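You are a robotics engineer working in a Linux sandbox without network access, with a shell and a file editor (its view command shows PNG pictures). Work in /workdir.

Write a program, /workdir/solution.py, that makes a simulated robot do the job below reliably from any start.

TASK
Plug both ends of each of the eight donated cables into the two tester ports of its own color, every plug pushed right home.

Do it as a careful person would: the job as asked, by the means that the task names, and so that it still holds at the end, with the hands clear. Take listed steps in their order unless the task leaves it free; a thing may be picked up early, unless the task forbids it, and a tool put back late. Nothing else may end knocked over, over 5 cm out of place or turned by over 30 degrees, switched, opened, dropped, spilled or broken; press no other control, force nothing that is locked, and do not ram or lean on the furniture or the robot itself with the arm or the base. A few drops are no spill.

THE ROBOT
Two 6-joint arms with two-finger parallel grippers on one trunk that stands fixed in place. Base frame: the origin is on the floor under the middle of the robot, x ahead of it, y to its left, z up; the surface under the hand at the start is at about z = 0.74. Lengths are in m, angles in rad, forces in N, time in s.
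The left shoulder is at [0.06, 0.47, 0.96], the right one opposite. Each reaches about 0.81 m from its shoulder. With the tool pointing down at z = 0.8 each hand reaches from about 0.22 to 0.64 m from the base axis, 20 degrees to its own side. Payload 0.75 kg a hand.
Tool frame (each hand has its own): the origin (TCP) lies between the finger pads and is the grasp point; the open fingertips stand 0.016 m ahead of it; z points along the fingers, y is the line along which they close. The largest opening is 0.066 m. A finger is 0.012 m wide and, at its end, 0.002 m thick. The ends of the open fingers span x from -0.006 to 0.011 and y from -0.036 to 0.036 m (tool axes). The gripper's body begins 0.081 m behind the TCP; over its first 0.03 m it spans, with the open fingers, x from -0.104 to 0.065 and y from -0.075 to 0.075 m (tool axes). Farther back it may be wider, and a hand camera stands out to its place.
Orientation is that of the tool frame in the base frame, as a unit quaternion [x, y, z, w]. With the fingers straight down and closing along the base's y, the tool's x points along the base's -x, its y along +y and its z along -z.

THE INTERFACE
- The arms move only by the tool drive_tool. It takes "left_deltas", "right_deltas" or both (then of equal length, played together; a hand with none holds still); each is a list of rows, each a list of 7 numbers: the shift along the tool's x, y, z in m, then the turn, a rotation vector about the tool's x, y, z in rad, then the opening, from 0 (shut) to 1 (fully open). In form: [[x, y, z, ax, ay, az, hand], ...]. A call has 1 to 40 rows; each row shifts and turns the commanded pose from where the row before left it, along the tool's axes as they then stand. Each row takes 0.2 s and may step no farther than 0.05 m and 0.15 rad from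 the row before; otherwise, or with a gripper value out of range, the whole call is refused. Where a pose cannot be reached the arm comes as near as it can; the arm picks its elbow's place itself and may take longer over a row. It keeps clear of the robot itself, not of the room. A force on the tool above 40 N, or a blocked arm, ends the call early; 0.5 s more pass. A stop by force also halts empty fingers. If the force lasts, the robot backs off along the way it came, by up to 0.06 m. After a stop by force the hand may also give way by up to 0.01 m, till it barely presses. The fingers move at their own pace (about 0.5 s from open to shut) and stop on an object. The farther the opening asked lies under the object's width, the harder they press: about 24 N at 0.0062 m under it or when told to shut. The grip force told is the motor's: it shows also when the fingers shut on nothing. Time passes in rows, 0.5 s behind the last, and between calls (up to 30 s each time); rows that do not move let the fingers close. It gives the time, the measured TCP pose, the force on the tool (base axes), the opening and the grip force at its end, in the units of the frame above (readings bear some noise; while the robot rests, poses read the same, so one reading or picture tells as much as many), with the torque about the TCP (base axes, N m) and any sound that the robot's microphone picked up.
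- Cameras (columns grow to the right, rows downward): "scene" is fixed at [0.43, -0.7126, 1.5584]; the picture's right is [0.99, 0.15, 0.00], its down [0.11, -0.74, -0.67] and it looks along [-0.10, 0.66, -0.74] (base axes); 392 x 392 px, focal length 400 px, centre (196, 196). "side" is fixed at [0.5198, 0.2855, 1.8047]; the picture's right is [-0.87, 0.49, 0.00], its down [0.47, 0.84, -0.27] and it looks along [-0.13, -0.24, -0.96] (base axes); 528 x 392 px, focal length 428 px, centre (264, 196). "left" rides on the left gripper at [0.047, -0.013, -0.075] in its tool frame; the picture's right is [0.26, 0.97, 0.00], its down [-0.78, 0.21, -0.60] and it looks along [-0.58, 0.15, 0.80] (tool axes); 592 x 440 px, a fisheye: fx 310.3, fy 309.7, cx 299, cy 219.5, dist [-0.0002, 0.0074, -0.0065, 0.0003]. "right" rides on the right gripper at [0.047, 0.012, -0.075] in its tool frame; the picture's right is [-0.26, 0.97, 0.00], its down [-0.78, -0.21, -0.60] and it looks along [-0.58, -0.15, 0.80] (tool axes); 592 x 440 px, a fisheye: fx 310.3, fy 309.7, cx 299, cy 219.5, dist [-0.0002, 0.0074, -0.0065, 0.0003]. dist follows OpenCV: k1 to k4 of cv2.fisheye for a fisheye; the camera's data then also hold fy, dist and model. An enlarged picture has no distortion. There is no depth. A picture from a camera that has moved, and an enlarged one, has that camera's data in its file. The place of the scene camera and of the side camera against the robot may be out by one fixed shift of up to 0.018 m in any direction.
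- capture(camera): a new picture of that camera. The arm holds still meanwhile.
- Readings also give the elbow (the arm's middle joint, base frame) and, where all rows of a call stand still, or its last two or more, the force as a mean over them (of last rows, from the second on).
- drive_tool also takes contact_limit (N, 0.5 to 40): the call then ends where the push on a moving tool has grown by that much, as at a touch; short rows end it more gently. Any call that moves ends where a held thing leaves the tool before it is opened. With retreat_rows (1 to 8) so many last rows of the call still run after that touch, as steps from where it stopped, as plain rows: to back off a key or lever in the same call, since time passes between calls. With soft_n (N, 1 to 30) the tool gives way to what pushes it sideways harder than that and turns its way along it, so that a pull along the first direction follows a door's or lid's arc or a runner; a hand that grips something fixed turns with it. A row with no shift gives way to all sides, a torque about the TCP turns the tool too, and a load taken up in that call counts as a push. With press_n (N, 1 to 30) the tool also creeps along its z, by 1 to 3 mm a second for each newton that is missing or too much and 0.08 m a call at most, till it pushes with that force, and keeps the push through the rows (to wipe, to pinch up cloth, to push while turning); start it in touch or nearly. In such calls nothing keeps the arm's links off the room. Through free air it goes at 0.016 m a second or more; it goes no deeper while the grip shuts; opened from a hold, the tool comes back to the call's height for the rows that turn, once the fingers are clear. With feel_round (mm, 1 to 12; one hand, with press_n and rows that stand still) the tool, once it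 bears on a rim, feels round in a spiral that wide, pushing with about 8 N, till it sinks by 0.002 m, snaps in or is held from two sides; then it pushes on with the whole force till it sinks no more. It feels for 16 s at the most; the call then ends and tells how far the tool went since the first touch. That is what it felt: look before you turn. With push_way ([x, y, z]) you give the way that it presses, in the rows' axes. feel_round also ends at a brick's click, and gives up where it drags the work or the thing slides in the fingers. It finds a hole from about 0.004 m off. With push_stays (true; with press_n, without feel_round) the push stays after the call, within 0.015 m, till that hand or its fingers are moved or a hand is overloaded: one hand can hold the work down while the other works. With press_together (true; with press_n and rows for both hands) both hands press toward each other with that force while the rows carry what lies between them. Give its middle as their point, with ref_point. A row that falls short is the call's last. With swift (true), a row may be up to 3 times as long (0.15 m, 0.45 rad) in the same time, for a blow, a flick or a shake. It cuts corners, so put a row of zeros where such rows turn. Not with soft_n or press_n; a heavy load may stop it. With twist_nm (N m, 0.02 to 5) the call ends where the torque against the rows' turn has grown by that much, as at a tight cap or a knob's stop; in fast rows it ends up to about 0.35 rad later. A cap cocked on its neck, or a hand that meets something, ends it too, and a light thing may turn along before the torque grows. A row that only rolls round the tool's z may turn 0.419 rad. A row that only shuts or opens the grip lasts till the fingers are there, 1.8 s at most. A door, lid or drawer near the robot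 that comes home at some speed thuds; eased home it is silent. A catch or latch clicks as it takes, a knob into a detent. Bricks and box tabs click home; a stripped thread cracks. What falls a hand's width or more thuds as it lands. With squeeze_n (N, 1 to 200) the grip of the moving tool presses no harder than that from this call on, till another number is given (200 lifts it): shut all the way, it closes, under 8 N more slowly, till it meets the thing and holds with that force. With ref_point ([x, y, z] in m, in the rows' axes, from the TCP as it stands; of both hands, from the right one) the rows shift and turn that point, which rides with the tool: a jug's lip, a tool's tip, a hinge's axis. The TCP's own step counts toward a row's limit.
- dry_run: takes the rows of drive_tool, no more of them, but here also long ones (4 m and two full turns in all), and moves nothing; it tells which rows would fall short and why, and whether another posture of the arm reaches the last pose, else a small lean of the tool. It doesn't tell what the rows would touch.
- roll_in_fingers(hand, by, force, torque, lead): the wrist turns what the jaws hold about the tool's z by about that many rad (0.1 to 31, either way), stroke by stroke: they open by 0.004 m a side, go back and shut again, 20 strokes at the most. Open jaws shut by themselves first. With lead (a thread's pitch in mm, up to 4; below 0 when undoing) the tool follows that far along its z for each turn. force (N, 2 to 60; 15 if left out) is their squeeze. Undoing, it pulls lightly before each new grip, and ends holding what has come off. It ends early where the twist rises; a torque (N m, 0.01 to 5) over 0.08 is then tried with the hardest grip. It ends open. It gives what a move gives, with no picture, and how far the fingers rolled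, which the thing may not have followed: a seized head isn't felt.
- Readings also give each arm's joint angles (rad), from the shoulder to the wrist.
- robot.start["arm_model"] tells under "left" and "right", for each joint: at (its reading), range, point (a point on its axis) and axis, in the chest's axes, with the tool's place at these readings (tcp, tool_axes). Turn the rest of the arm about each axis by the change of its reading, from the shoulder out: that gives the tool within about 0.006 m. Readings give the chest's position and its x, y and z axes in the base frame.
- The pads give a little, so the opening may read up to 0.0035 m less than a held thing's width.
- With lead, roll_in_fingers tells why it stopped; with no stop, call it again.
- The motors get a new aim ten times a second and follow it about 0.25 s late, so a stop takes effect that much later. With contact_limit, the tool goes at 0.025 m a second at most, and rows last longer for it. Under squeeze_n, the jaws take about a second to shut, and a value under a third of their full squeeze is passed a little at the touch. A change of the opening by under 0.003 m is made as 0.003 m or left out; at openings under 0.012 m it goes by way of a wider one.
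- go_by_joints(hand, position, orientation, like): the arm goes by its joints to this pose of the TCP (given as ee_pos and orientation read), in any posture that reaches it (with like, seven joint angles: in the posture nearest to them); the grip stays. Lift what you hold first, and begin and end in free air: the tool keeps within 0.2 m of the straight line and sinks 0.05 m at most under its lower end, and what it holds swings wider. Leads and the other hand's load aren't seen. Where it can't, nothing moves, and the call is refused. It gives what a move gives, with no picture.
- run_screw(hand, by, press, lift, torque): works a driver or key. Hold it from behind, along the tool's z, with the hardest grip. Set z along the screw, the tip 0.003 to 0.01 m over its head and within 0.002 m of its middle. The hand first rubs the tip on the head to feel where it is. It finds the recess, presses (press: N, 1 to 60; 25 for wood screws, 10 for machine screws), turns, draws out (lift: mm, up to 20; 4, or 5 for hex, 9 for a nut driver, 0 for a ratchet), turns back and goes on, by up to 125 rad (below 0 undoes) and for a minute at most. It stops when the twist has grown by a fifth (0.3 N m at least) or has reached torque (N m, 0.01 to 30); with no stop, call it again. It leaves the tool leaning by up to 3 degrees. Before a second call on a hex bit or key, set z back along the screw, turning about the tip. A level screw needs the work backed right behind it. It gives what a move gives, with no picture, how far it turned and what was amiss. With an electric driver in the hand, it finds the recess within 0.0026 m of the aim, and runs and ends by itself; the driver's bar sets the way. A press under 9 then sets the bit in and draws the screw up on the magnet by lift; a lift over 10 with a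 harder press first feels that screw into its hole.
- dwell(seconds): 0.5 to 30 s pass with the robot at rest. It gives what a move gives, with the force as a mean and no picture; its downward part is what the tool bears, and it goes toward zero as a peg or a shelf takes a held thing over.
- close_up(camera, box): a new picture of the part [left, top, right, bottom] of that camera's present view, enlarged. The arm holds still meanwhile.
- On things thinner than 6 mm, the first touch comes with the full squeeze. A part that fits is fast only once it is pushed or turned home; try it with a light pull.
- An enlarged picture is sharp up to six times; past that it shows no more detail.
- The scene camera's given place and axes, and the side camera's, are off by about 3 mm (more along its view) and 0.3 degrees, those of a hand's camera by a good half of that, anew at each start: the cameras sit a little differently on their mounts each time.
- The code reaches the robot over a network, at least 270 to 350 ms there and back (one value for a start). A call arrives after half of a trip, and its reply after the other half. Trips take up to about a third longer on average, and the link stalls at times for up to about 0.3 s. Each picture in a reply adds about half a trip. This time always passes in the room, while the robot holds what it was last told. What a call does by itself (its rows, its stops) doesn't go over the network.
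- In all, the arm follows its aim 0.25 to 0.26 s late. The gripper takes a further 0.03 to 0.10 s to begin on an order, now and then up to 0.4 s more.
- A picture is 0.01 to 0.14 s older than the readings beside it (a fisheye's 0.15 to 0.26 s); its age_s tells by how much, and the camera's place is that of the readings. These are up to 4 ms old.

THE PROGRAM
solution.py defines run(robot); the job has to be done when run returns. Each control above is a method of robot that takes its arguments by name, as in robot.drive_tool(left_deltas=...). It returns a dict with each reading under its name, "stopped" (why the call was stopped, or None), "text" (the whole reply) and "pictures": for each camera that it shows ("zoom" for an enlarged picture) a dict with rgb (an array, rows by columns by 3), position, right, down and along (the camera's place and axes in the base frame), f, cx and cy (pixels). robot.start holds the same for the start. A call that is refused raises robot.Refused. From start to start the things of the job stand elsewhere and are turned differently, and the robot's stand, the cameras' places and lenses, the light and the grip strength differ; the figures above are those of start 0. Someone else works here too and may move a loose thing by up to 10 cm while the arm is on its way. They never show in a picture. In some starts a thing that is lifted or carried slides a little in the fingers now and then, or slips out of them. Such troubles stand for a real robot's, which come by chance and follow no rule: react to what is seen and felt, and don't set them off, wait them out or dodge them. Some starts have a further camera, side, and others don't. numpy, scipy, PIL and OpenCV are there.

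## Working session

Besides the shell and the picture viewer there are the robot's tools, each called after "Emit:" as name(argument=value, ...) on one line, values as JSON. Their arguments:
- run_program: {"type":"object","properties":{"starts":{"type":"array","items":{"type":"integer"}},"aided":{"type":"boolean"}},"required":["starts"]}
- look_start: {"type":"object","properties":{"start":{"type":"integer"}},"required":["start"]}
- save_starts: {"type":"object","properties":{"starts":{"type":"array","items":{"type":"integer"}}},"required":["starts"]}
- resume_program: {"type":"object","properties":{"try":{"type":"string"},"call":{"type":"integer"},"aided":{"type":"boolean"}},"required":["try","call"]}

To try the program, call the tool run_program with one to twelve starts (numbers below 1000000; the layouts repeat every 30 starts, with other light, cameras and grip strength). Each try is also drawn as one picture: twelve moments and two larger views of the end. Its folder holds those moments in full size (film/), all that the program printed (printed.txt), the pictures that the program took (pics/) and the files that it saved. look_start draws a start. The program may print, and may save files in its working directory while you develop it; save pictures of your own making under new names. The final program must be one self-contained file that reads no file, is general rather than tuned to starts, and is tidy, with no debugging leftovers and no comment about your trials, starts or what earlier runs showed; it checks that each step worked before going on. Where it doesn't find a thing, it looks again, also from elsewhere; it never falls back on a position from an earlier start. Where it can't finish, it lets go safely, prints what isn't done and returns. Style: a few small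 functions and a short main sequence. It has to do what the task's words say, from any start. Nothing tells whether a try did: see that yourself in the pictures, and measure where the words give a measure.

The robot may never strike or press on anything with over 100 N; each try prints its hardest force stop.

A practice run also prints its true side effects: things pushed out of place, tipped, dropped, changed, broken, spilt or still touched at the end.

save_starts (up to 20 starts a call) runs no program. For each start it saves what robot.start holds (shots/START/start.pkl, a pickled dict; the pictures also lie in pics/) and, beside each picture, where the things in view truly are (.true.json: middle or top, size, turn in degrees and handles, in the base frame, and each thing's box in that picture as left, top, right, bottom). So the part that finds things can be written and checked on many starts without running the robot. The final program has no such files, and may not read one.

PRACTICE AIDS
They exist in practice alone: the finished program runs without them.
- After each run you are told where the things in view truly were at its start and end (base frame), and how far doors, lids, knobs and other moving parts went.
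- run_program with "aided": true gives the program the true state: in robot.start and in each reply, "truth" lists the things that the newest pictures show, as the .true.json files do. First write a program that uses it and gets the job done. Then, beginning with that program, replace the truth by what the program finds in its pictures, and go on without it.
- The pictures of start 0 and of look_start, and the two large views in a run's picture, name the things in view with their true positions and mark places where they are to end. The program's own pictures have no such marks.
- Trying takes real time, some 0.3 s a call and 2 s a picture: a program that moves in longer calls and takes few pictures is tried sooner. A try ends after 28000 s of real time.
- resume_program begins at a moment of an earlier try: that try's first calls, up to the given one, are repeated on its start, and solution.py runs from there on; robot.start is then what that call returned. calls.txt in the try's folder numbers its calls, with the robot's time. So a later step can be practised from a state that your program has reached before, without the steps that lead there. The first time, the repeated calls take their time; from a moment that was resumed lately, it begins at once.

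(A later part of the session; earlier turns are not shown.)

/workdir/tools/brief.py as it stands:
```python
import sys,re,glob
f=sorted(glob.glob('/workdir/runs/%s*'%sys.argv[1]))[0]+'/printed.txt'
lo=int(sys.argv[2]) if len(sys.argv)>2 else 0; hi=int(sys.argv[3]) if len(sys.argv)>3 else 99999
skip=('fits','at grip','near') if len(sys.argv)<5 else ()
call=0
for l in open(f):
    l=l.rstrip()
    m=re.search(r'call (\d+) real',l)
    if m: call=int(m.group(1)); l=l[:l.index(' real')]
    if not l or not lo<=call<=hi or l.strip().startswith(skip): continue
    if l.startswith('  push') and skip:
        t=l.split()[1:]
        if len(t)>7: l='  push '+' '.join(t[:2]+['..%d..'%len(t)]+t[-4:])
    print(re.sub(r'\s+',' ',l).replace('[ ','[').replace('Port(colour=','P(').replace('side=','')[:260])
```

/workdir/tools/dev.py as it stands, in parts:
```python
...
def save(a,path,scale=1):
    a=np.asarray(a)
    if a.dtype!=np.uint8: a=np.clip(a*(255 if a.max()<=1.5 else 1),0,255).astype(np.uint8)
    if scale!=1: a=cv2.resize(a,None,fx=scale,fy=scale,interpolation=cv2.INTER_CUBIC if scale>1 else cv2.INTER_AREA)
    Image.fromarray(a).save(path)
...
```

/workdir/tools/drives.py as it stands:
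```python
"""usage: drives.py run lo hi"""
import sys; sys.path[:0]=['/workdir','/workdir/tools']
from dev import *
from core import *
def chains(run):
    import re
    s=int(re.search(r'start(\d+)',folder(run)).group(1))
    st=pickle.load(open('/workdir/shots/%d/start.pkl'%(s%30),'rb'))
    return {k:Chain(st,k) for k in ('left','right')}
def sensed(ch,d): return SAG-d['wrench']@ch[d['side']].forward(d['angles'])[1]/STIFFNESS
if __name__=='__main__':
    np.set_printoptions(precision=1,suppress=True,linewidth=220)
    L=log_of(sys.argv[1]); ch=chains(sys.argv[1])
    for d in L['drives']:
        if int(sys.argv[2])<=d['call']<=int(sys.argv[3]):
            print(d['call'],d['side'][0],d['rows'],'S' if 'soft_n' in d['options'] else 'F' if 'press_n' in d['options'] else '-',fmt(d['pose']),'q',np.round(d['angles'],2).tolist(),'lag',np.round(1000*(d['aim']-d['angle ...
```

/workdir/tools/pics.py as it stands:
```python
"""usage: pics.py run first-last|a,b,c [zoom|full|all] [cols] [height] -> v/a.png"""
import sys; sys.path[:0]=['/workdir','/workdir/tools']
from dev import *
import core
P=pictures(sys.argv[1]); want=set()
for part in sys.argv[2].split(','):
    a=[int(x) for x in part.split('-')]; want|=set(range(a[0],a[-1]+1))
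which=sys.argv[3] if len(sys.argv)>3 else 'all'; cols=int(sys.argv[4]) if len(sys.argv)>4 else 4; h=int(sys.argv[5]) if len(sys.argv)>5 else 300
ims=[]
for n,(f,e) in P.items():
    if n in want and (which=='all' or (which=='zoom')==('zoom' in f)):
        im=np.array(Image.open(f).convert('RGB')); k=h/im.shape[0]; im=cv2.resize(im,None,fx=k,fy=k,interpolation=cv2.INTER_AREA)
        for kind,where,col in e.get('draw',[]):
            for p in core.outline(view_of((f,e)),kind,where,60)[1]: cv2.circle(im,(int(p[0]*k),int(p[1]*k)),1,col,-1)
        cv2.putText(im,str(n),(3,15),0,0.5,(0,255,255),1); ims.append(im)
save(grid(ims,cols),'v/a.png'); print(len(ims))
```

View /workdir/runs/021_start0/film.png

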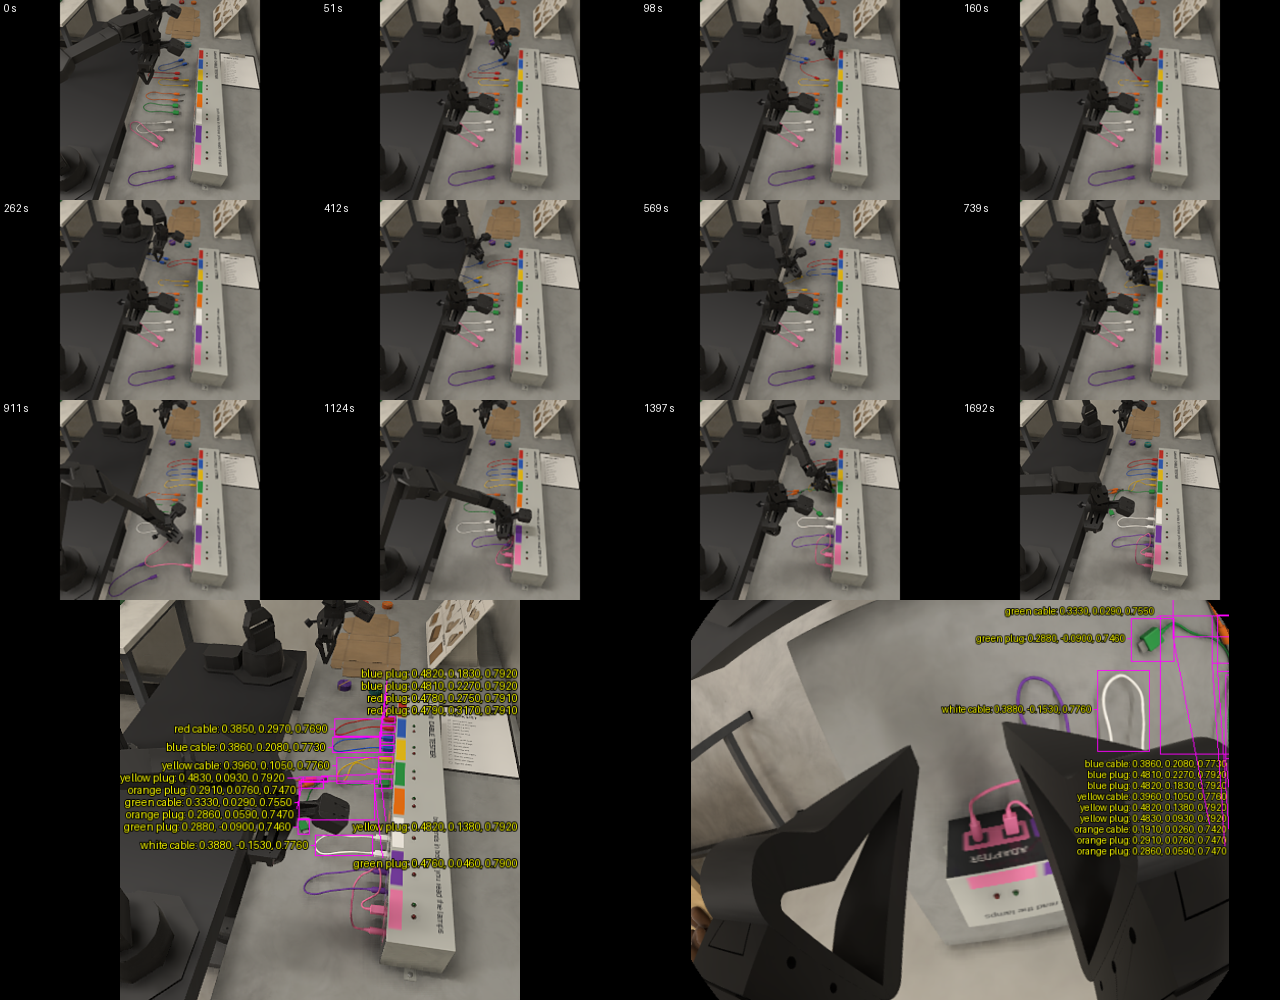

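```bash
cd /workdir && python3 -c "
import sys; sys.path[:0]=['tools']
from dev import *
a=np.array(Image.open('runs/021_start0/film/00_0s.png').convert('RGB')); b=np.array(Image.open('runs/021_start0/film/11_1692s.png').convert('RGB'))
print(a.shape)
save(np.hstack([a[80:380,230:350],b[80:380,230:350]]),'v/a.png',3)"; python3 tools/brief.py 021_start3 0 330 | head -90
```

```text
(400, 640, 3)
red t=36 call 22
 survey 2 red(-69 197 -7) red(-59 242 -7) blu(-51 377 0) blu(-48 330 0) yel(-84 157 7)
 clear blue
 inspect network [-53.2 330.4 6.9 -0. 0. -5.1] share 0.94
 to [-215. 330.] left tilt 10 skew 0
 width 13.8 of 15.0 along -2.0
red t=67 call 38
 survey 2 red(-69 197 -7) red(-59 242 -7) blu(-208 325 -29) blu(-157 383 -29) yel(-86 156 7)
 inspect USB-A [-61.5 242.4 5.5 0. -0. -7.2] share 0.94
 insert P(0, 1) left effort 26 tilt 14 roll 0
 width 15.9 of 17.0 along -2.0
 measure [0.2 1. -0.2 -0. 0.1 0. ] share 0.39
 measure [-0.3 0. -0.1 -0. -0.5 0. ] share 0.39
 push 0.0,-1.1,-0.1@0/8 1.0,-0.0,0.1@0/7 ..11.. 4.7,0.2,-0.2@8/19 4.9,0.2,-0.2@9/24 8.4,0.5,0.2@11/16 SNAP
red t=119 call 75
 survey 2 red(-61 197 -37) blu(-208 326 -29) blu(-159 383 -29) yel(-86 156 7)
 inspect USB-C [-63.9 199. 5.1 -0. -0. -41.6] share 0.94
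 insert P(0, -1) left effort 26 tilt 20 roll 0
 width 12.7 of 14.0 along -2.0
 measure [0.5 1.1 0.1 0. -0.2 -0. ] share 0.37
 measure [0.1 0.3 0.1 0. -0.5 -0. ] share 0.37
 push 0.2,-0.3,-0.7@0/9 0.3,-0.2,-0.7@0/9 0.6,-0.4,-0.7@2/9 0.4,-0.1,-0.9@3/13 0.5,-0.1,-1.0@5/14 no
 felt [2.3 0.2 5.2] False None ['the left tool went since the first touch: [0.0033, 0.0009, 0.0068]']
 push 3.5,0.6,4.3@0/12 3.5,0.6,4.2@0/9 ..17.. 4.9,1.0,3.6@24/32 5.0,1.0,3.6@25/29 7.5,1.2,3.0@26/27 SNAP
 missed by 14
red t=228 call 135
 port 1 [0.5 0. 0. -0. 0. 0.1] share 0.28
 port -1 [0. 0. 0. 0. 0. 0.] share 0.00
 survey 6 blu(-208 327 -29) blu(-156 383 -29) yel(-73 112 7) yel(-74 159 7)
 SETBACK the plug can't be found
red t=254 call 151
 port 1 [0.5 0.2 0. -0. 0. 0.1] share 0.28
 port -1 [0. 0. 0. 0. 0. 0.] share 0.00
 survey 6 blu(-208 327 -29) blu(-156 383 -29) yel(-73 113 7) yel(-75 159 15)
 SETBACK the plug can't be found
red t=285 call 168
 port 1 [0.4 0.1 -0. -0. 0. 0.1] share 0.28
 port -1 [0. 0. 0. 0. 0. 0.] share 0.00
 survey 6 blu(-208 327 -29) blu(-156 383 -29) yel(-72 113 7) yel(-76 158 7)
 SETBACK the plug can't be found
red t=317 call 185
 port 1 [0.2 0.2 0. -0. 0. 0.1] share 0.28
 port -1 [0. 0. 0. 0. 0. 0.] share 0.00
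 survey 6 blu(-158 384 -29) blu(-208 327 -29) yel(-73 113 7) yel(-75 159 15)
 SETBACK the plug can't be found
blue t=348 call 202
 survey 2 blu(-208 327 -29) blu(-158 388 -22) yel(-76 157 7) yel(-81 111 7) ora(-122 57 -7)
 spread
 inspect network [-208.8 326.8 6.9 -0. -0. -33.5] share 0.94
 to [-207.5 165. ] left tilt 0 skew 0
 width 13.8 of 15.0 along -2.0
blue t=380 call 218
 survey 2 blu(-194 164 -22) blu(-183 346 37) yel(-76 157 7) yel(-81 111 7) ora(-122 56 -7)
 inspect network [-185.9 342.6 6.9 -0. 0. 32.9] share 0.94
 insert P(1, 1) left effort 26 tilt 20 roll 0
 width 13.8 of 15.0 along -2.0
 measure [0.7 1.1 0.4 0. -0.4 -0. ] share 0.39
 measure [-0.1 0. 0.1 0. -0.9 -0. ] share 0.33
 push -0.6,0.3,-0.3@0/7 1.1,-0.1,-0.6@0/9 ..17.. 10.0,0.5,-1.1@12/23 10.3,0.5,-1.0@13/22 12.8,0.5,-0.7@15/22 SNAP
blue t=440 call 260
 survey 2 blu(-189 163 -37) yel(-75 157 7) yel(-80 111 7) ora(-122 56 -7)
 inspect network [-190.9 163.5 6.9 0. 0. -39.2] share 0.93
 insert P(1, -1) left effort 27 tilt 20 roll 0
 width 13.8 of 15.0 along -2.0
 measure [1.3 1. 0. 0. -0. -0. ] share 0.38
 measure [0.5 0.3 0.3 0. -0.2 -0. ] share 0.39
 push -0.2,-1.4,0.1@0/7 -0.1,-1.5,0.0@0/7 -0.1,-1.5,-0.1@2/10 0.0,-1.5,-0.1@4/7 0.0,-1.5,-0.2@5/14 no
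 felt [9. 0.4 -0.2] False None ['the left tool went since the first touch: [0.006, -0.0004, -0.0013]']
 push 9.4,0.1,-0.6@0/8 9.3,0.2,-0.6@1/8 ..11.. 9.5,0.4,-0.8@14/28 9.8,0.5,-0.7@17/28 13.1,0.4,-0.3@19/25 SNAP
blue t=525 call 304
 port 1 [-0.4 0.6 0.1 0. 0.1 -0.3] share 0.28
 port -1 [-0.5 0.2 0. -0. -0. 0. ] share 0.30
yellow t=526 call 307
 survey 2 yel(-75 112 7) yel(-75 159 15) gre(-108 -39 -22) ora(-122 57 0) ora(-128 13 -7)
 inspect small jack [-80.2 158.5 6.1 0. -0. 10.8] share 0.91
 insert P(2, 1) left effort 28 tilt 29 roll 0
 width 10.8 of 12.2 along -2.0
 measure [0.7 0.8 0.5 -0. -0.1 -0. ] share 0.30
 measure [0.3 0.1 -0.5 0. 1.4 0. ] share 0.30
 push -4.2,-0.7,-1.4@0/8 -4.2,-0.6,-1.1@0/8 ..61.. -4.4,-0.9,-2.4@0/2 -4.4,-1.0,-2.3@0/4 -4.4,-1.0,-2.3@0/3 no
 measure [0.4 -0.5 -0.9 -0. -1.1 0.1] share 0.27
 push -1.8,0.0,-1.0@0/9 -0.6,-0.0,-0.7@0/6 -0.5,-0.1,-0.8@0/8 0.2,-0.2,-1.0@2/8 0.2,-0.2,-1.2@3/8 0.2,-0.2,-1.2@5/11 no
 measure [0.4 0.1 -0.3 -0. -3.2 0. ] share 0.26
 port 1 [-7.4 -0.1 0. 0. -0. 0.1] share 0.27
 port -1 [0. 0. 0. 0. 0. 0.] share 0.00
 press width 5.1 tilt 25
 push 5.7,-0.3,0.2@0/6 5.7,-0.3,-0.1@2/9 ..11.. 8.2,-0.9,1.0@12/21 8.7,-1.0,1.1@14/18 11.6,-0.4,2.1@15/21 SNAP
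```

View /workdir/v/a.png

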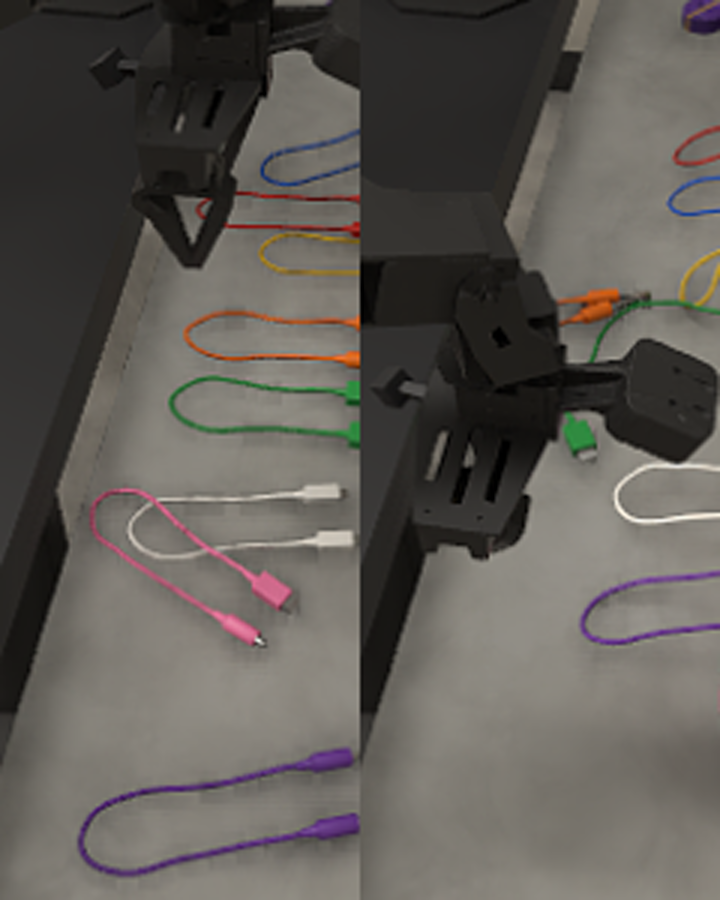

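```bash
cd /workdir && python3 -c "
import sys; sys.path[:0]=['tools']
from dev import *
a=np.array(Image.open('runs/021_start0/film/00_0s.png').convert('RGB')); b=np.array(Image.open('runs/021_start0/film/11_1692s.png').convert('RGB'))
save(np.hstack([a[80:380,360:520],b[80:380,360:520]]),'v/a.png',3)"; python3 tools/drives.py 021_start3 112 135 | cut -c1-200;  python3 tools/drives.py 021_start3 318 345 | cut -c1-200
```

```text
112 l 3 S [ -23.2  291.    66.9 -180.    18.6  179.9] q [0.54, 0.46, 1.88, -0.37, 0.54, 0.75] lag [-20  12 -21 -26 -20  13] sensed [-16  -5 -17  -9 -32  -1] F [-13.   3.   5.] w12.7 
113 l 2 S [ -23.2  290.9   66.7 -180.    18.7 -179.9] q [0.54, 0.46, 1.88, -0.37, 0.54, 0.76] lag [-22  10 -22 -27 -23  10] sensed [-14  -3 -16 -10 -31  -3] F [-13.   3.   6.] w12.7 
114 l 7 S [ -25.8  291.5   66.5 -179.7   19.1 -179.6] q [0.55, 0.45, 1.9, -0.39, 0.52, 0.79] lag [ 0 -5 -7 -8  3  0] sensed [ -3 -10   7   3  17   5] F [ 6. -3. -4.] w12.7 
115 l 2 F [-20.6 291.4  74.1 179.2  15.8 178.9] q [0.53, 0.47, 1.83, -0.3, 0.62, 0.66] lag [  15  -17   65  -98 -101  124] sensed [-24 -30 -47 -21 -73   4] F [-22.   7.  -4.] w12.7 
116 l 17 S [-20.1 291.4  72.  179.1  18.6 179.8] q [0.54, 0.46, 1.86, -0.38, 0.57, 0.76] lag [-12   6   8 -19 -46  18] sensed [-13  19  23   4  27  -3] F [ 4. -4. 11.] w12.7 
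117 l 2 S [-20.1 291.5  71.9 179.2  18.6 179.7] q [0.54, 0.46, 1.86, -0.38, 0.57, 0.76] lag [-15   7   2 -14 -44  13] sensed [-15  14  12   1  13  -1] F [-2. -2. 10.] w12.7 
118 l 3 S [-20.1 291.7  71.9 179.3  18.4 179.6] q [0.54, 0.46, 1.86, -0.37, 0.57, 0.75] lag [-19   5   0 -21 -52  21] sensed [-26  16  13  -3  11   0] F [-3. -4. 11.] w12.7 
119 l 3 S [-20.1 291.7  71.7 179.4  18.5 179.6] q [0.54, 0.46, 1.86, -0.37, 0.56, 0.75] lag [-24   3  -5 -23 -54  21] sensed [-36  13  10  -6   9   0] F [-5. -5. 10.] w12.7 
120 l 3 S [-20.1 291.9  71.7 179.4  18.4 179.5] q [0.54, 0.46, 1.86, -0.36, 0.56, 0.74] lag [-27   1  -8 -28 -60  27] sensed [-33  11   3  -9  -5  -1] F [-8. -2. 10.] w12.7 
121 l 3 S [-20.  291.9  71.6 179.6  18.4 179.9] q [0.54, 0.46, 1.86, -0.36, 0.56, 0.74] lag [-32  -1 -12 -33 -64  24] sensed [-35   9  -1  -9 -11   2] F [-10.  -2.  10.] w12.7 
122 l 3 S [ -20.   291.8   71.6  179.6   18.5 -179.9] q [0.54, 0.46, 1.86, -0.37, 0.56, 0.75] lag [-37  -2 -16 -31 -67  15] sensed [-42   7  -7 -15 -21  -3] F [-13.  -2.  11.] w12.7 
123 l 3 S [-19.6 292.   71.6 179.6  18.7 179.7] q [0.54, 0.46, 1.86, -0.37, 0.56, 0.75] lag [-41  -4 -21 -32 -68  18] sensed [-45   7  -6 -14 -20   1] F [-13.  -3.  10.] w12.7 
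124 l 3 S [-19.6 292.1  71.6 179.5  18.5 179.6] q [0.54, 0.46, 1.86, -0.36, 0.56, 0.74] lag [-44  -4 -25 -36 -71  22] sensed [-48   2 -22 -20 -42   1] F [-22.   2.  10.] w12.7 
125 l 3 S [-19.5 292.1  71.6 179.5  18.5 179.5] q [0.54, 0.46, 1.86, -0.36, 0.56, 0.74] lag [-48  -6 -29 -39 -76  26] sensed [-42   0 -26 -22 -50  -2] F [-23.   3.  10.] w12.7 
126 l 3 S [-19.3 292.2  71.6 179.6  18.5 179.9] q [0.54, 0.46, 1.86, -0.36, 0.56, 0.75] lag [-53  -7 -32 -41 -81  21] sensed [-52  -1 -26 -24 -51   1] F [-23.   1.  10.] w12.7 
127 l 3 S [-19.  292.   71.4 179.6  18.7 179.7] q [0.54, 0.46, 1.86, -0.37, 0.56, 0.75] lag [-58  -9 -37 -40 -82  19] sensed [-63  -1 -26 -23 -53  10] F [-24.   0.  10.] w12.7 
128 l 3 S [ -18.9  292.    71.4  179.8   18.5 -179.8] q [0.54, 0.46, 1.86, -0.36, 0.56, 0.75] lag [-61 -10 -40 -45 -87  13] sensed [-64  -1 -27 -29 -55   0] F [-25.  -0.  11.] w12.7 
129 l 2 S [-18.7 292.   71.4 179.7  18.7 179.9] q [0.54, 0.46, 1.86, -0.36, 0.56, 0.75] lag [-64 -10 -44 -45 -87  15] sensed [-68 -10 -42 -32 -70   4] F [-32.   3.   8.] w12.7 
130 l 2 S [-18.6 292.   71.4 179.6  18.4 179.7] q [0.54, 0.46, 1.86, -0.36, 0.56, 0.74] lag [-65 -12 -42 -50 -93  22] sensed [-73  -8 -36 -30 -67   9] F [-28.   0.   9.] w12.7 
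131 l 2 S [-16.2 292.3  70.7 179.9  18.8 179.8] q [0.53, 0.47, 1.85, -0.36, 0.55, 0.73] lag [-62 -15 -42 -52 -83  27] sensed [-65 -12 -37 -30 -64  -1] F [-27.   0.   6.] w12.7 
132 l 17 S [-16.8 291.8  71.2 179.8  18.8 179.8] q [0.53, 0.46, 1.85, -0.36, 0.55, 0.74] lag [  3 -20  16 -17 -26  27] sensed [-4 -6 17  4 41  2] F [10. -5. -5.] w12.7 
133 l 3 - [ -23.9  297.    67.9  178.7   17.  -179.9] q [0.53, 0.46, 1.86, -0.35, 0.58, 0.74] lag [  4 -19   8 -25 -55  29] sensed [-4 -3  6  2 11  2] F [ 2. -2.  0.] w21.9 
134 l 4 - [ -40.3  302.8  107.9  176.7   13.  -180. ] q [0.54, 0.37, 1.84, -0.28, 0.77, 0.67] lag [ 11 -44  11 -24 -67  25] sensed [  1 -13  -3  -1   1   0] F [ 1. -0. -4.] w21.9 
135 l 2 - [ -27.9  292.5  124.1  179.1   17.9 -179.8] q [0.55, 0.34, 1.84, -0.32, 0.71, 0.7] lag [  2 -14  10   7  -4  -7] sensed [-2 -7 10  3 22  1] F [ 7. -4. -2.] w21.9 
318 l 5 S [ -95.9  156.4   36.9 -180.    30.2 -169.4] q [0.99, 0.63, 1.76, -0.85, 0.69, 1.77] lag [-7 10 -5  9 -1  3] sensed [  3  -7 -10  -7 -18   1] F [-4.  5.  2.] w21.6 
319 l 5 S [ -86.3  157.    20.6  179.8   30.  -169.1] q [0.98, 0.68, 1.73, -0.87, 0.67, 1.77] lag [-8  8 -1  5 -6  5] sensed [  6  -6  -9  -7 -20  -1] F [-4.  6.  3.] w21.6 
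320 l 3 - [ -85.5  155.5   21.1 -179.8   30.  -168.9] q [0.97, 0.68, 1.73, -0.87, 0.67, 1.77] lag [-7  8  2  3 -3  5] sensed [  5  -3  -4  -2 -12  -1] F [-2.  4.  3.] w10.8 
322 l 5 - [-58.2 154.5  37.7 179.9  30.2 179.6] q [0.9, 0.65, 1.73, -0.86, 0.57, 1.51] lag [ -7 -12  15  -2  -9   1] sensed [-10 -10   4  -2  14  -6] F [ 2. -5. -4.] w10.8 
325 l 3 - [-56.6 157.5  66.  179.1  30.9 179.3] q [0.9, 0.58, 1.73, -0.82, 0.62, 1.45] lag [ -7 -20  11  -4  -9  11] sensed [ -7 -11   6   2  17   1] F [ 4. -6. -4.] w10.8 
327 l 5 S [-43.1 153.   68.3 179.9  31.4 179.5] q [0.89, 0.6, 1.69, -0.8, 0.61, 1.42] lag [-11   6   1   2  -2   4] sensed [  8  -6 -10  -5 -20  -2] F [-5.  6.  2.] w10.8 
328 l 5 S [ -42.9  156.4   67.1  180.    31.3 -179.7] q [0.88, 0.6, 1.69, -0.81, 0.61, 1.43] lag [-12   6   3   3  -8  -2] sensed [ -1  -7  -8  -5 -14   1] F [-5.  4.  1.] w10.8 
329 l 2 S [ -40.2  157.4   65.9  180.    31.  -179.7] q [0.87, 0.6, 1.69, -0.79, 0.61, 1.41] lag [-10   5   5  -5 -10   2] sensed [  2  -8 -12  -7 -23   0] F [-6.  6.  2.] w10.8 
330 l 2 S [-39.2 156.5  65.  180.   31.  179.8] q [0.87, 0.61, 1.68, -0.79, 0.61, 1.4] lag [-12   4   2  -6  -6   6] sensed [  1  -6 -11  -8 -21  -5] F [-7.  6.  3.] w10.8 
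331 l 2 S [-39.1 155.8  64.9 179.9  30.7 179.5] q [0.87, 0.61, 1.68, -0.78, 0.61, 1.39] lag [-14   5   0 -16  -5  17] sensed [ -9  -8 -15 -12 -23  -2] F [-10.   6.   2.] w10.8 
332 l 6 S [ -42.5  152.4   68.4 -179.9   31.3  179.8] q [0.88, 0.6, 1.68, -0.8, 0.61, 1.41] lag [-10   4   5  -4  -3   6] sensed [  9  -7 -13  -7 -24  -2] F [-6.  7.  2.] w10.8 
333 l 5 S [-43.2 157.6  66.4 179.8  31.4 180. ] q [0.88, 0.6, 1.7, -0.81, 0.61, 1.43] lag [-11   5   2   6  -5  -4] sensed [  2  -8 -12  -6 -20   4] F [-6.  6.  2.] w10.8 
334 l 3 S [-40.1 156.5  66.1 179.9  31.1 179.7] q [0.87, 0.6, 1.68, -0.79, 0.61, 1.41] lag [-10   4   3   0  -6   5] sensed [  4  -8 -11  -7 -19  -1] F [-6.  6.  1.] w10.8 
335 l 2 S [-39.1 156.   65.7 179.9  31.1 179.7] q [0.87, 0.61, 1.68, -0.79, 0.61, 1.4] lag [-12   3   3  -1  -7   5] sensed [  0  -5  -8  -5 -16  -1] F [-6.  5.  3.] w10.8 
336 l 2 S [ -39.   155.7   65.3 -179.9   31.  -179.8] q [0.87, 0.61, 1.68, -0.79, 0.61, 1.4] lag [-16   4   1  -4  -7   0] sensed [ -4  -3  -9  -5 -20   3] F [-7.  5.  4.] w10.8 
337 l 6 S [ -43.2  153.1   68.6 -179.9   31.5  179.8] q [0.89, 0.6, 1.69, -0.81, 0.61, 1.43] lag [-11   7  -1   6  -1  -5] sensed [  7  -6 -10  -6 -20  -1] F [-6.  6.  2.] w10.8 
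338 l 5 S [-42.6 156.6  66.2 179.8  31.2 179.7] q [0.88, 0.6, 1.69, -0.8, 0.61, 1.42] lag [-10   6   1   5  -2   0] sensed [ 10  -6 -11  -3 -22   4] F [-5.  7.  3.] w10.8 
339 l 2 S [ -40.5  156.5   66.2 -179.9   31.2 -179.8] q [0.88, 0.6, 1.69, -0.8, 0.61, 1.42] lag [-11   6   0   4  -2  -3] sensed [  1  -7 -10  -6 -17   0] F [-6.  5.  2.] w10.8 
340 l 2 S [ -39.2  156.    65.2 -179.9   31.1 -179.8] q [0.87, 0.61, 1.68, -0.79, 0.61, 1.41] lag [-13   4   0   3  -2  -5] sensed [  2  -8 -13  -8 -22   0] F [-7.  6.  2.] w10.8 
341 l 2 S [-39.2 156.   65.2 179.9  30.9 179.9] q [0.87, 0.61, 1.68, -0.78, 0.61, 1.4] lag [-16   5  -2  -5  -4   2] sensed [  2  -7 -13  -9 -25  -3] F [-8.  7.  2.] w10.8 
342 l 2 S [-39.2 155.9  65.2 179.9  30.7 179.7] q [0.87, 0.61, 1.68, -0.78, 0.61, 1.39] lag [-15   2   2 -19  -6  17] sensed [ -7  -7 -11  -9 -16   0] F [-7.  5.  2.] w10.8 
343 l 2 S [ -39.1  155.8   65.4 -179.8   31.  -179.5] q [0.87, 0.61, 1.68, -0.79, 0.61, 1.41] lag [-16   1   4 -16  -8   2] sensed [-12  -4  -8 -10 -12  -5] F [-7.  3.  3.] w10.8 
344 l 2 S [ -39.2  155.8   65.4  179.9   31.  -179.7] q [0.87, 0.61, 1.67, -0.79, 0.62, 1.41] lag [-18  -1   7 -17 -14   3] sensed [-14  -3  -2  -8  -4  -6] F [-4.  1.  2.] w10.8 
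345 l 2 S [ -39.2  155.8   65.3 -180.    31.  -179.7] q [0.87, 0.61, 1.68, -0.79, 0.61, 1.41] lag [-17  -2   7 -18 -12   4] sensed [-16  -5  -5  -9  -6  -6] F [-5.  1.  2.] w10.8 
```

View /workdir/v/a.png

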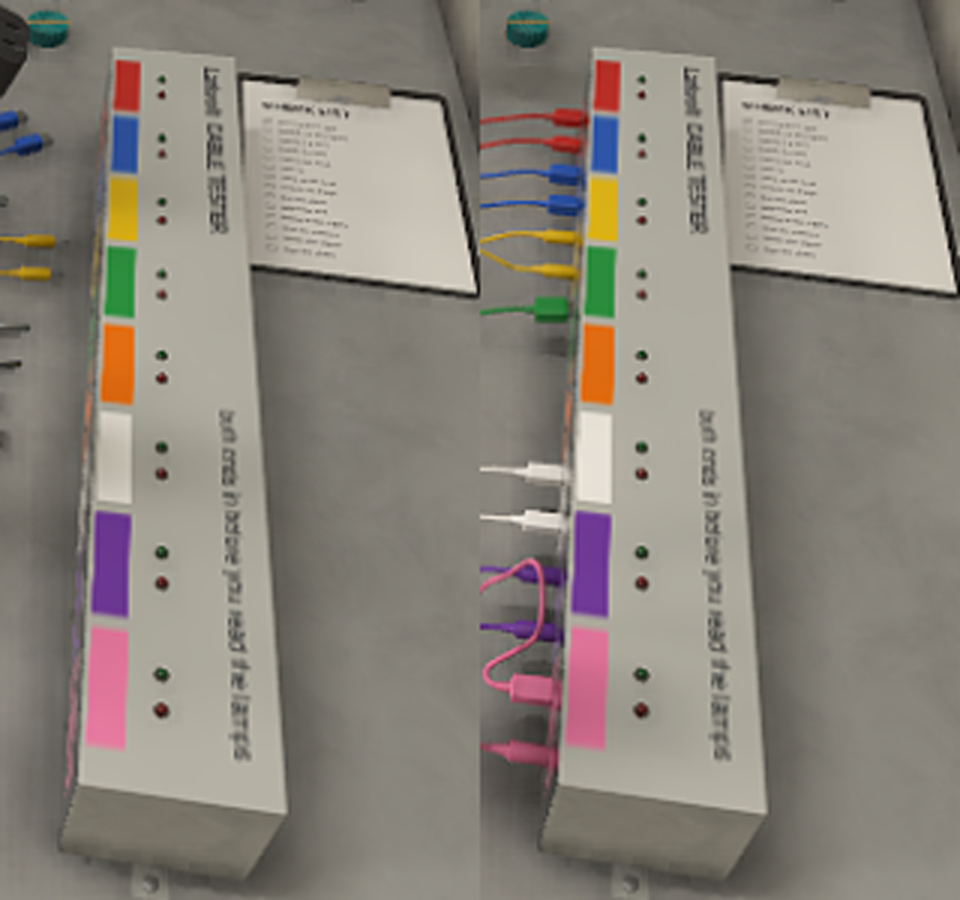

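```bash
cd /workdir && cat > tools/t_push.py <<'EOF'
import sys,re,glob
want=sys.argv[2].split(',')
for d in sorted(glob.glob('/workdir/runs/%s*'%sys.argv[1])):
    kind=None
    for l in open(d+'/printed.txt'):
        if l.startswith('  inspect'): kind=l.split('[')[0][10:].strip()
        if l.startswith('  insert'): head=re.sub(r'Port\(colour=|side=','',l.strip()); first=True
        if kind in want:
            if l.startswith('  insert'): print(d[-6:],kind,head)
            if l.startswith('   near'): print('     ',l.strip())
            if l.startswith('  push'):
                t=[x.split('/')[0] for x in l.split()[1:]]
                print('      push',' '.join(t if len(t)<12 else t[:7]+['..']+t[-4:]))
            if l.startswith('  felt'): print('     ',l.strip()[:40])
            if l.startswith('  press width'): print('     ',l.strip())
EOF
python3 tools/t_push.py 021 USB-C
```

```text
start0 USB-C insert 0, -1) left effort 26 tilt 20 roll 0
start0 USB-C insert 0, -1) left effort 26 tilt 20 roll 0
      near [-1.9 -0.7 -0.3]
      near [-1.4 -0.1 -0.1]
      push -0.3,-0.8,0.4@0 0.7,-0.7,0.2@0 0.7,-0.7,0.2@1 0.8,-0.6,0.1@3 0.9,-0.7,0.1@5 no
      felt [ 3.3 -0.   3.1] False None ['the l
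      push 4.1,0.3,3.0@0 4.1,0.2,3.0@1 4.0,0.2,3.0@3 4.1,0.2,3.0@5 4.2,0.3,2.9@7 4.3,0.1,2.8@10 4.4,0.1,2.7@12 4.6,-0.1,2.8@14 4.7,-0.1,2.8@16 6.0,0.2,2.8@18 SNAP
start0 USB-C insert 5, -1) right effort 26 tilt 25 roll 0
      near [-1.7  0.1  0.7]
      push -0.3,0.7,0.6@0 0.0,0.9,0.6@0 0.1,0.9,0.6@1 0.1,1.0,0.2@4 0.2,1.0,0.1@5 no
      felt [ 6.   0.5 -0.3] True stopped in ro
start0 USB-C insert 5, 1) right effort 27 tilt 25 roll 0
      near [-2.2  0.1  0. ]
      push -1.1,0.6,0.8@0 0.2,1.5,0.6@0 0.5,1.6,0.6@0 0.6,1.6,0.4@2 1.4,0.8,0.5@4 2.1,1.0,0.5@5 2.6,0.8,0.5@6 3.4,0.6,0.4@8 6.4,0.5,0.4@9 SNAP
start1 USB-C insert 0, -1) left effort 26 tilt 20 roll 0
      near [-2.1  0.   0.2]
      push -0.6,-0.5,0.4@0 -0.2,-0.6,0.3@0 0.1,-0.4,0.3@1 1.7,-0.0,-0.1@3 1.8,0.1,-0.1@3 2.1,0.1,-0.2@5 3.1,0.1,0.0@7 5.4,0.2,0.1@7 SNAP
start1 USB-C insert 5, -1) right effort 28 tilt 29 roll 0
      near [-1.8  0.1  0. ]
      push -0.3,0.7,0.4@0 0.1,1.4,0.2@0 0.9,1.5,0.6@1 1.0,1.4,0.5@2 2.0,0.7,0.3@4 2.5,0.5,0.3@5 3.0,0.4,0.2@7 5.8,0.3,0.1@8 SNAP
start1 USB-C insert 5, 1) right effort 29 tilt 29 roll 0
      near [-2.   0.1 -0.1]
      push -0.8,0.7,0.5@0 0.2,0.7,0.4@0 0.9,0.8,0.5@1 1.3,0.8,0.5@2 1.6,0.7,0.4@4 2.4,0.4,0.6@5 2.7,0.3,0.6@7 3.3,0.0,0.5@8 4.9,-0.1,0.5@10 6.7,0.1,0.3@9 SNAP
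start2 USB-C insert 0, -1) left effort 26 tilt 20 roll 0
      near [-1.3 -0.5  0.4]
      push 0.3,-0.9,0.5@0 0.3,-0.8,0.3@0 0.5,-0.7,0.3@2 1.3,-0.6,0.3@4 1.4,-0.6,0.2@5 2.3,-0.1,0.4@6 2.4,-0.1,0.3@7 3.9,0.2,0.5@9 6.5,0.0,0.3@9 SNAP
start2 USB-C insert 5, -1) right effort 29 tilt 45 roll 0
      near [-1.4  0.1 -0.1]
      push 0.2,1.4,0.1@0 0.5,1.5,0.1@0 0.7,1.7,-0.0@1 0.8,1.8,-0.2@3 1.0,1.6,-0.2@5 no
      felt [ 3.8  1.  -0.8] False None ['the r
      push 3.6,0.8,-0.7@0 3.7,0.9,-0.8@2 3.7,0.9,-1.1@4 3.8,1.0,-1.1@6 3.9,1.0,-1.2@9 4.0,1.0,-1.3@11 6.2,0.9,-0.9@13 SNAP
start2 USB-C insert 5, 1) right effort 32 tilt 40 roll 0
      near [-2.1 -0.1 -0.2]
      push -1.0,0.2,-0.2@0 -0.8,0.4,-0.2@0 0.1,0.9,-0.1@1 0.8,1.2,-0.1@2 0.9,1.2,-0.2@4 1.0,1.3,-0.3@5 1.0,1.3,-0.3@5 .. 1.1,1.4,-0.3@5 1.2,1.4,-0.4@5 1.2,1.4,-0.4@5 no
      felt [ 2.9  1.6 -1.8] False None ['the r
      push 3.0,1.1,-1.9@0 3.0,1.2,-2.1@2 3.3,1.8,-3.5@4 3.4,1.8,-4.0@6 3.3,1.7,-4.6@8 3.6,1.7,-6.0@10 no
start3 USB-C insert 0, -1) left effort 26 tilt 20 roll 0
      near [-1.8 -0.9 -0.5]
      near [-1.1  0.9  0.7]
      near [-1.4 -0.7  0.7]
      push 0.2,-0.3,-0.7@0 0.3,-0.2,-0.7@0 0.6,-0.4,-0.7@2 0.4,-0.1,-0.9@3 0.5,-0.1,-1.0@5 no
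      felt [2.3 0.2 5.2] False None ['the left
      push 3.5,0.6,4.3@0 3.5,0.6,4.2@0 3.5,0.7,4.0@2 3.5,0.7,3.9@4 3.5,0.8,3.8@7 3.6,0.9,3.7@9 3.6,0.9,3.8@11 .. 4.9,1.0,3.6@24 5.0,1.0,3.6@25 7.5,1.2,3.0@26 SNAP
start3 USB-C insert 5, -1) right effort 27 tilt 25 roll 0
      near [-2.4  0.1  0.1]
      push -1.2,0.9,-0.8@0 -0.8,1.2,-0.8@0 -0.2,1.3,-0.9@1 0.7,1.1,-0.8@3 0.9,1.2,-0.9@3 1.7,1.3,-0.9@5 1.9,1.3,-0.9@6 .. 2.7,1.5,-0.9@9 4.4,1.2,-0.9@11 5.9,1.3,-0.8@11 SNAP
start3 USB-C insert 5, 1) right effort 28 tilt 29 roll 0
      near [-1.7 -0.1 -0.1]
      push -0.4,-0.1,0.2@0 0.1,0.4,0.1@0 0.7,0.9,0.1@1 1.3,1.1,-0.0@3 1.5,1.4,-0.1@4 1.7,1.5,-0.1@6 2.1,1.6,-0.2@7 .. 2.8,1.7,-0.2@10 3.0,1.8,-0.2@12 5.3,1.4,-0.0@12 SNAP
start5 USB-C insert 0, -1) left effort 26 tilt 20 roll 0
      near [-0.2  1.7  0.1]
      near [-0.8 -0.6  0.3]
      push 0.1,-0.8,0.4@0 0.9,-0.5,0.5@0 1.4,-0.6,0.2@1 1.9,-0.6,0.3@3 2.4,-0.0,0.4@4 2.7,0.1,0.4@6 4.1,0.1,0.2@8 5.1,0.2,0.3@8 6.7,0.1,0.5@9 SNAP
start5 USB-C insert 5, -1) right effort 28 tilt 29 roll 0
      near [-1.8 -0.2 -0.8]
      near [-2.  -0.2 -0.5]
      push -1.2,-0.1,-0.6@0 -0.7,0.2,-0.7@0 0.1,0.9,-0.8@1 0.3,0.9,-1.0@2 0.4,1.0,-1.0@4 0.5,1.0,-0.8@5 no
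      felt [ 4.8  0.9 -0.7] True stopped in ro
start5 USB-C insert 5, 1) right effort 30 tilt 29 roll 0
      near [-1.2 -0.2 -0.2]
      push -0.2,0.4,-0.2@0 0.2,0.7,-0.1@0 0.8,1.0,-0.2@2 1.1,1.1,-0.2@3 1.3,1.1,-0.3@5 1.9,0.9,-0.1@6 2.1,0.9,-0.0@7 2.8,0.9,-0.4@9 4.9,0.8,-0.2@10 5.2,0.7,-0.1@9 SNAP
start8 USB-C insert 0, -1) left effort 26 tilt 20 roll 0
      near [-1.8  0.1  0.1]
      push -1.1,-0.1,0.2@0 -0.8,-0.2,0.2@0 -0.0,-0.5,-0.0@1 0.0,-0.5,-0.0@2 0.0,-0.6,-0.0@5 no
      felt [ 2.8 -0.   1.5] False None ['the l
      push 2.9,0.4,1.0@0 2.9,0.4,1.0@2 2.8,0.4,1.1@4 2.8,0.4,1.0@6 2.9,0.4,1.0@8 3.0,0.4,1.0@11 3.1,0.4,1.0@13 4.4,0.4,1.2@15 6.9,0.7,1.2@15 SNAP
start8 USB-C insert 5, -1) right effort 26 tilt 20 roll 0
      near [-1.3  0.5  0.6]
      near [-1.3 -0.3  0.4]
      push -0.6,0.1,0.3@0 0.6,-0.3,0.1@1 1.4,-0.4,0.2@1 2.2,0.1,0.4@2 2.3,0.2,0.2@3 2.7,0.1,0.3@5 4.6,0.0,0.3@7 SNAP
start8 USB-C insert 5, 1) right effort 26 tilt 25 roll 0
      near [-1.4  0.5 -0.3]
      push -0.7,0.6,-0.5@0 -0.2,0.4,-0.4@1 0.9,0.6,-0.3@2 1.1,0.5,-0.4@3 1.3,0.7,-0.5@5 1.5,0.7,-0.4@6 2.1,0.4,-0.2@6 .. 3.5,0.1,-0.3@10 4.3,0.3,-0.0@12 6.3,-0.2,-0.2@13 SNAP
      press width 5.2 tilt 20
      press width 0.0 tilt 20
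      press width 0.0 tilt 20
      press width 12.8 tilt 20
```

```bash
cd /workdir && python3 tools/brief.py 021_start1 100 330 | cut -c1-220 | head -70; grep -n go_by runs/021_start*/calls.txt | head; grep -B1 -A1 go_by runs/021_start2/calls.txt | cut -c1-200 | head
```

```text
red t=174 call 109
 port 1 [-1.3 -0. -0.1 -0. -0. 0.3] share 0.30
 port -1 [0.2 0. -0. -0. -0. 0.1] share 0.28
blue t=175 call 112
 survey 2 blu(-196 364 -15) blu(-213 345 -7) yel(-55 172 7) yel(-58 128 7) ora(-91 75 -15) ora(-103 31 -15)
 spread
 inspect network [-213.8 345.5 6.9 0. -0. -1.9] share 0.94
 to [-222.5 180. ] left tilt 0 skew 0
 SETBACK stopped in row 5 (left hand): the force on the tool passed its limit at 49 N (the readings are from after the stop); the commanded pose is now the measured one
blue t=202 call 126
 port 1 [0. 0. 0. 0. 0. 0.] share 0.00
 port -1 [0. 0. 0. 0. 0. 0.] share 0.00
 survey 2 blu(-199 369 -7) blu(-212 343 -7) yel(-55 172 7) yel(-51 128 -7) ora(-91 75 -15) ora(-103 31 -15)
 inspect network [-199.7 365.7 6.9 -0. -0. -18.3] share 0.94
 to [-162.5 247.5] left tilt 0 skew 0
 width 13.9 of 15.0 along -2.0
blue t=234 call 144
 survey 2 blu(-161 253 0) blu(-199 324 59) yel(-54 174 7) yel(-52 128 -7) ora(-90 75 -15) ora(-103 31 -15)
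 inspect network [-200.3 320.6 6.9 0. 0. 60.3] share 0.90
 insert P(1, 1) left effort 26 tilt 20 roll 0
 width 13.9 of 15.0 along -2.0
 measure [-0.3 0.9 -0.2 -0. 0. -0. ] share 0.39
 measure [-0.1 0. -0.1 -0. -0.7 0. ] share 0.38
 push 1.1,0.7,-0.8@0/6 2.5,-0.1,-0.7@0/10 ..14.. 9.4,0.3,-0.7@8/18 10.9,0.3,-0.6@10/19 12.6,0.2,-0.5@10/19 SNAP
blue t=295 call 183
 survey 2 blu(-129 189 -97) yel(-54 172 7) yel(-52 128 -7) ora(-91 75 -15)
 inspect network [-129.8 190. 12.7 23.9 17.5 -89.1] share 0.84
 insert P(1, -1) left effort 26 tilt 20 roll 0
 width 17.8 of 15.0 along -2.0
 SETBACK the fingers don't hold the plug by its sides
blue t=323 call 197
 port 1 [-0.9 0.3 -0.1 0. 0. -0.2] share 0.31
 port -1 [0. 0. 0. 0. 0. 0.] share 0.00
 survey 2 blu(-128 188 -105) yel(-55 172 7) yel(-53 128 -7) ora(-90 76 -7) ora(-103 31 -15)
 inspect network [-129.1 189.9 12.1 26. 14.4 -99.2] share 0.88
 insert P(1, -1) left effort 26 tilt 20 roll 0
 width 18.1 of 15.0 along -2.0
 SETBACK the fingers don't hold the plug by its sides
blue t=358 call 215
 port 1 [-0.8 0.2 -0.1 0. 0. -0.2] share 0.30
 port -1 [0. 0. 0. 0. 0. 0.] share 0.00
 survey 2 blu(-130 188 -105) yel(-54 172 7) yel(-52 128 0) ora(-92 76 -7) ora(-103 31 -15)
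 inspect network [-130.8 189.7 11.8 22.5 14.4 -100.6] share 0.84
 insert P(1, -1) left effort 26 tilt 20 roll 0
 width 17.7 of 15.0 along -2.0
 SETBACK the fingers don't hold the plug by its sides
yellow t=392 call 233
 survey 2 blu(-130 190 -105) yel(-55 129 7) yel(-53 174 7) ora(-102 32 -7) ora(-91 77 -7)
 inspect small jack [-57.7 173.4 6.1 0. -0. 7.4] share 0.90
 insert P(2, 1) left effort 26 tilt 25 roll 0
 width 10.9 of 12.2 along -2.0
 measure [0.5 0.5 0.6 -0. -0.2 -0. ] share 0.27
 measure [0.4 -0.5 0.2 -0. 0.4 0. ] share 0.28
 push -0.3,-0.6,0.2@0/10 -0.1,-0.6,-0.1@0/10 ..16.. 9.4,-0.3,0.4@11/22 12.6,-0.3,1.0@12/18 15.3,-0.2,1.6@10/21 SNAP
yellow t=454 call 274
 survey 2 blu(-110 198 -97) yel(-29 115 -7) ora(-103 33 -7) ora(-92 77 -7)
 inspect small jack [-35.1 116.5 6.1 0. -0. -5. ] share 0.90
 insert P(2, -1) left effort 28 tilt 29 roll 0
 width 11.3 of 12.2 along -2.0
 measure [0. 0.6 0.5 -0. -0.3 -0. ] share 0.31
 measure [-0.3 -0. -0. -0. 0. -0. ] share 0.30
 push -0.5,0.2,-0.2@0/9 -0.0,-0.1,-0.2@0/13 0.3,-0.2,-0.1@1/11 0.3,-0.2,-0.1@3/15 0.6,-0.3,0.1@5/15 no
 port 1 [-0. 0.4 0.3 -0. 0.1 -0.3] share 0.25
 port -1 [-11.4 1.5 0. 0. -0. -0.9] share 0.28
 press width 5.1 tilt 25
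 push 3.1,1.5,-2.9@0/9 3.1,1.3,-3.1@1/11 ..19.. 9.2,-1.6,0.1@24/31 9.5,-2.1,0.4@26/33 15.7,-0.6,3.7@28/33 SNAP
runs/021_start1/calls.txt:897:897 1454.1 s go_by_joints
runs/021_start5/calls.txt:297:297 483.8 s go_by_joints
runs/021_start5/calls.txt:325:325 531.3 s go_by_joints
runs/021_start8/calls.txt:1174:1174 1962.2 s go_by_joints
```

```bash
cd /workdir && python3 tools/pics.py 021_start1 113-196 all 4 330; python3 tools/drives.py 021_start1 117 126 | cut -c1-260; sed -n 896,898p runs/021_start1/calls.txt;  sed -n 296,298p runs/021_start5/calls.txt
```

```text
22
117 l 8 - [-215.2  341.    88.1 -179.3    0.8  172.6] q [0.44, -0.01, 2.47, -0.06, 0.7, 0.23] lag [-16  -3  -1 -17   7  -6] sensed [-3 -5 10 -2 19 -3] F [ 5. -4. -2.] w50.1 
120 l 5 - [-217.7  341.8   49.4 -179.2    0.1  178.4] q [0.44, 0.12, 2.5, -0.05, 0.54, 0.32] lag [ -8   6   3 -25   8   8] sensed [-2  0  8 -2  7 -1] F [ 2. -2.  4.] w24.1 
121 l 6 S [-217.9  341.    38.7 -179.3    0.1  178.2] q [0.45, 0.17, 2.51, -0.05, 0.5, 0.32] lag [-17   7   4 -29   7  11] sensed [-2  0  7 -1  7  0] F [ 2. -2.  4.] w24.1 
122 l 7 S [-216.3  346.2   39.4  179.9    0.1  177.8] q [0.43, 0.16, 2.5, -0.08, 0.51, 0.32] lag [-18   9   1 -23   9  10] sensed [-3 -2  6 -1  4  2] F [ 2. -2.  3.] w24.1 
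123 l 7 S [-215.1  345.8   39.2 -179.9   -0.1  178.4] q [0.43, 0.17, 2.5, -0.07, 0.51, 0.32] lag [-14   7   4 -28   7  12] sensed [-1 -1  6  2  4  5] F [ 2. -1.  4.] w24.1 
124 l 5 S [-215.6  345.6   28.6 -179.9   -0.1  178.4] q [0.43, 0.21, 2.5, -0.07, 0.46, 0.32] lag [0 0 0 0 0 0] sensed [ 0 -5 -2  1 -2  1] F [-1.  1.  1.] w24.1 stopped in row 5 (left hand): the force on the too
125 l 3 - [-214.9  345.5   29.1  180.     0.   178.5] q [0.43, 0.21, 2.5, -0.07, 0.47, 0.33] lag [-1  1  2  5 -2 -8] sensed [ 0 -6 -1  0 -3 -2] F [-1.  0.  1.] w33.0 
126 l 6 - [-215.1  346.   101.8 -179.9    0.6  178.6] q [0.43, -0.06, 2.46, -0.07, 0.77, 0.33] lag [  1  -7 -15   3   7  -4] sensed [  1 -13  -8   0  -4   0] F [-1.  1. -6.] w33.0 
896 1449.7 s drive_tool
897 1454.1 s go_by_joints
898 1457.8 s drive_tool
296 478.4 s drive_tool
297 483.8 s go_by_joints
298 487.1 s drive_tool
```

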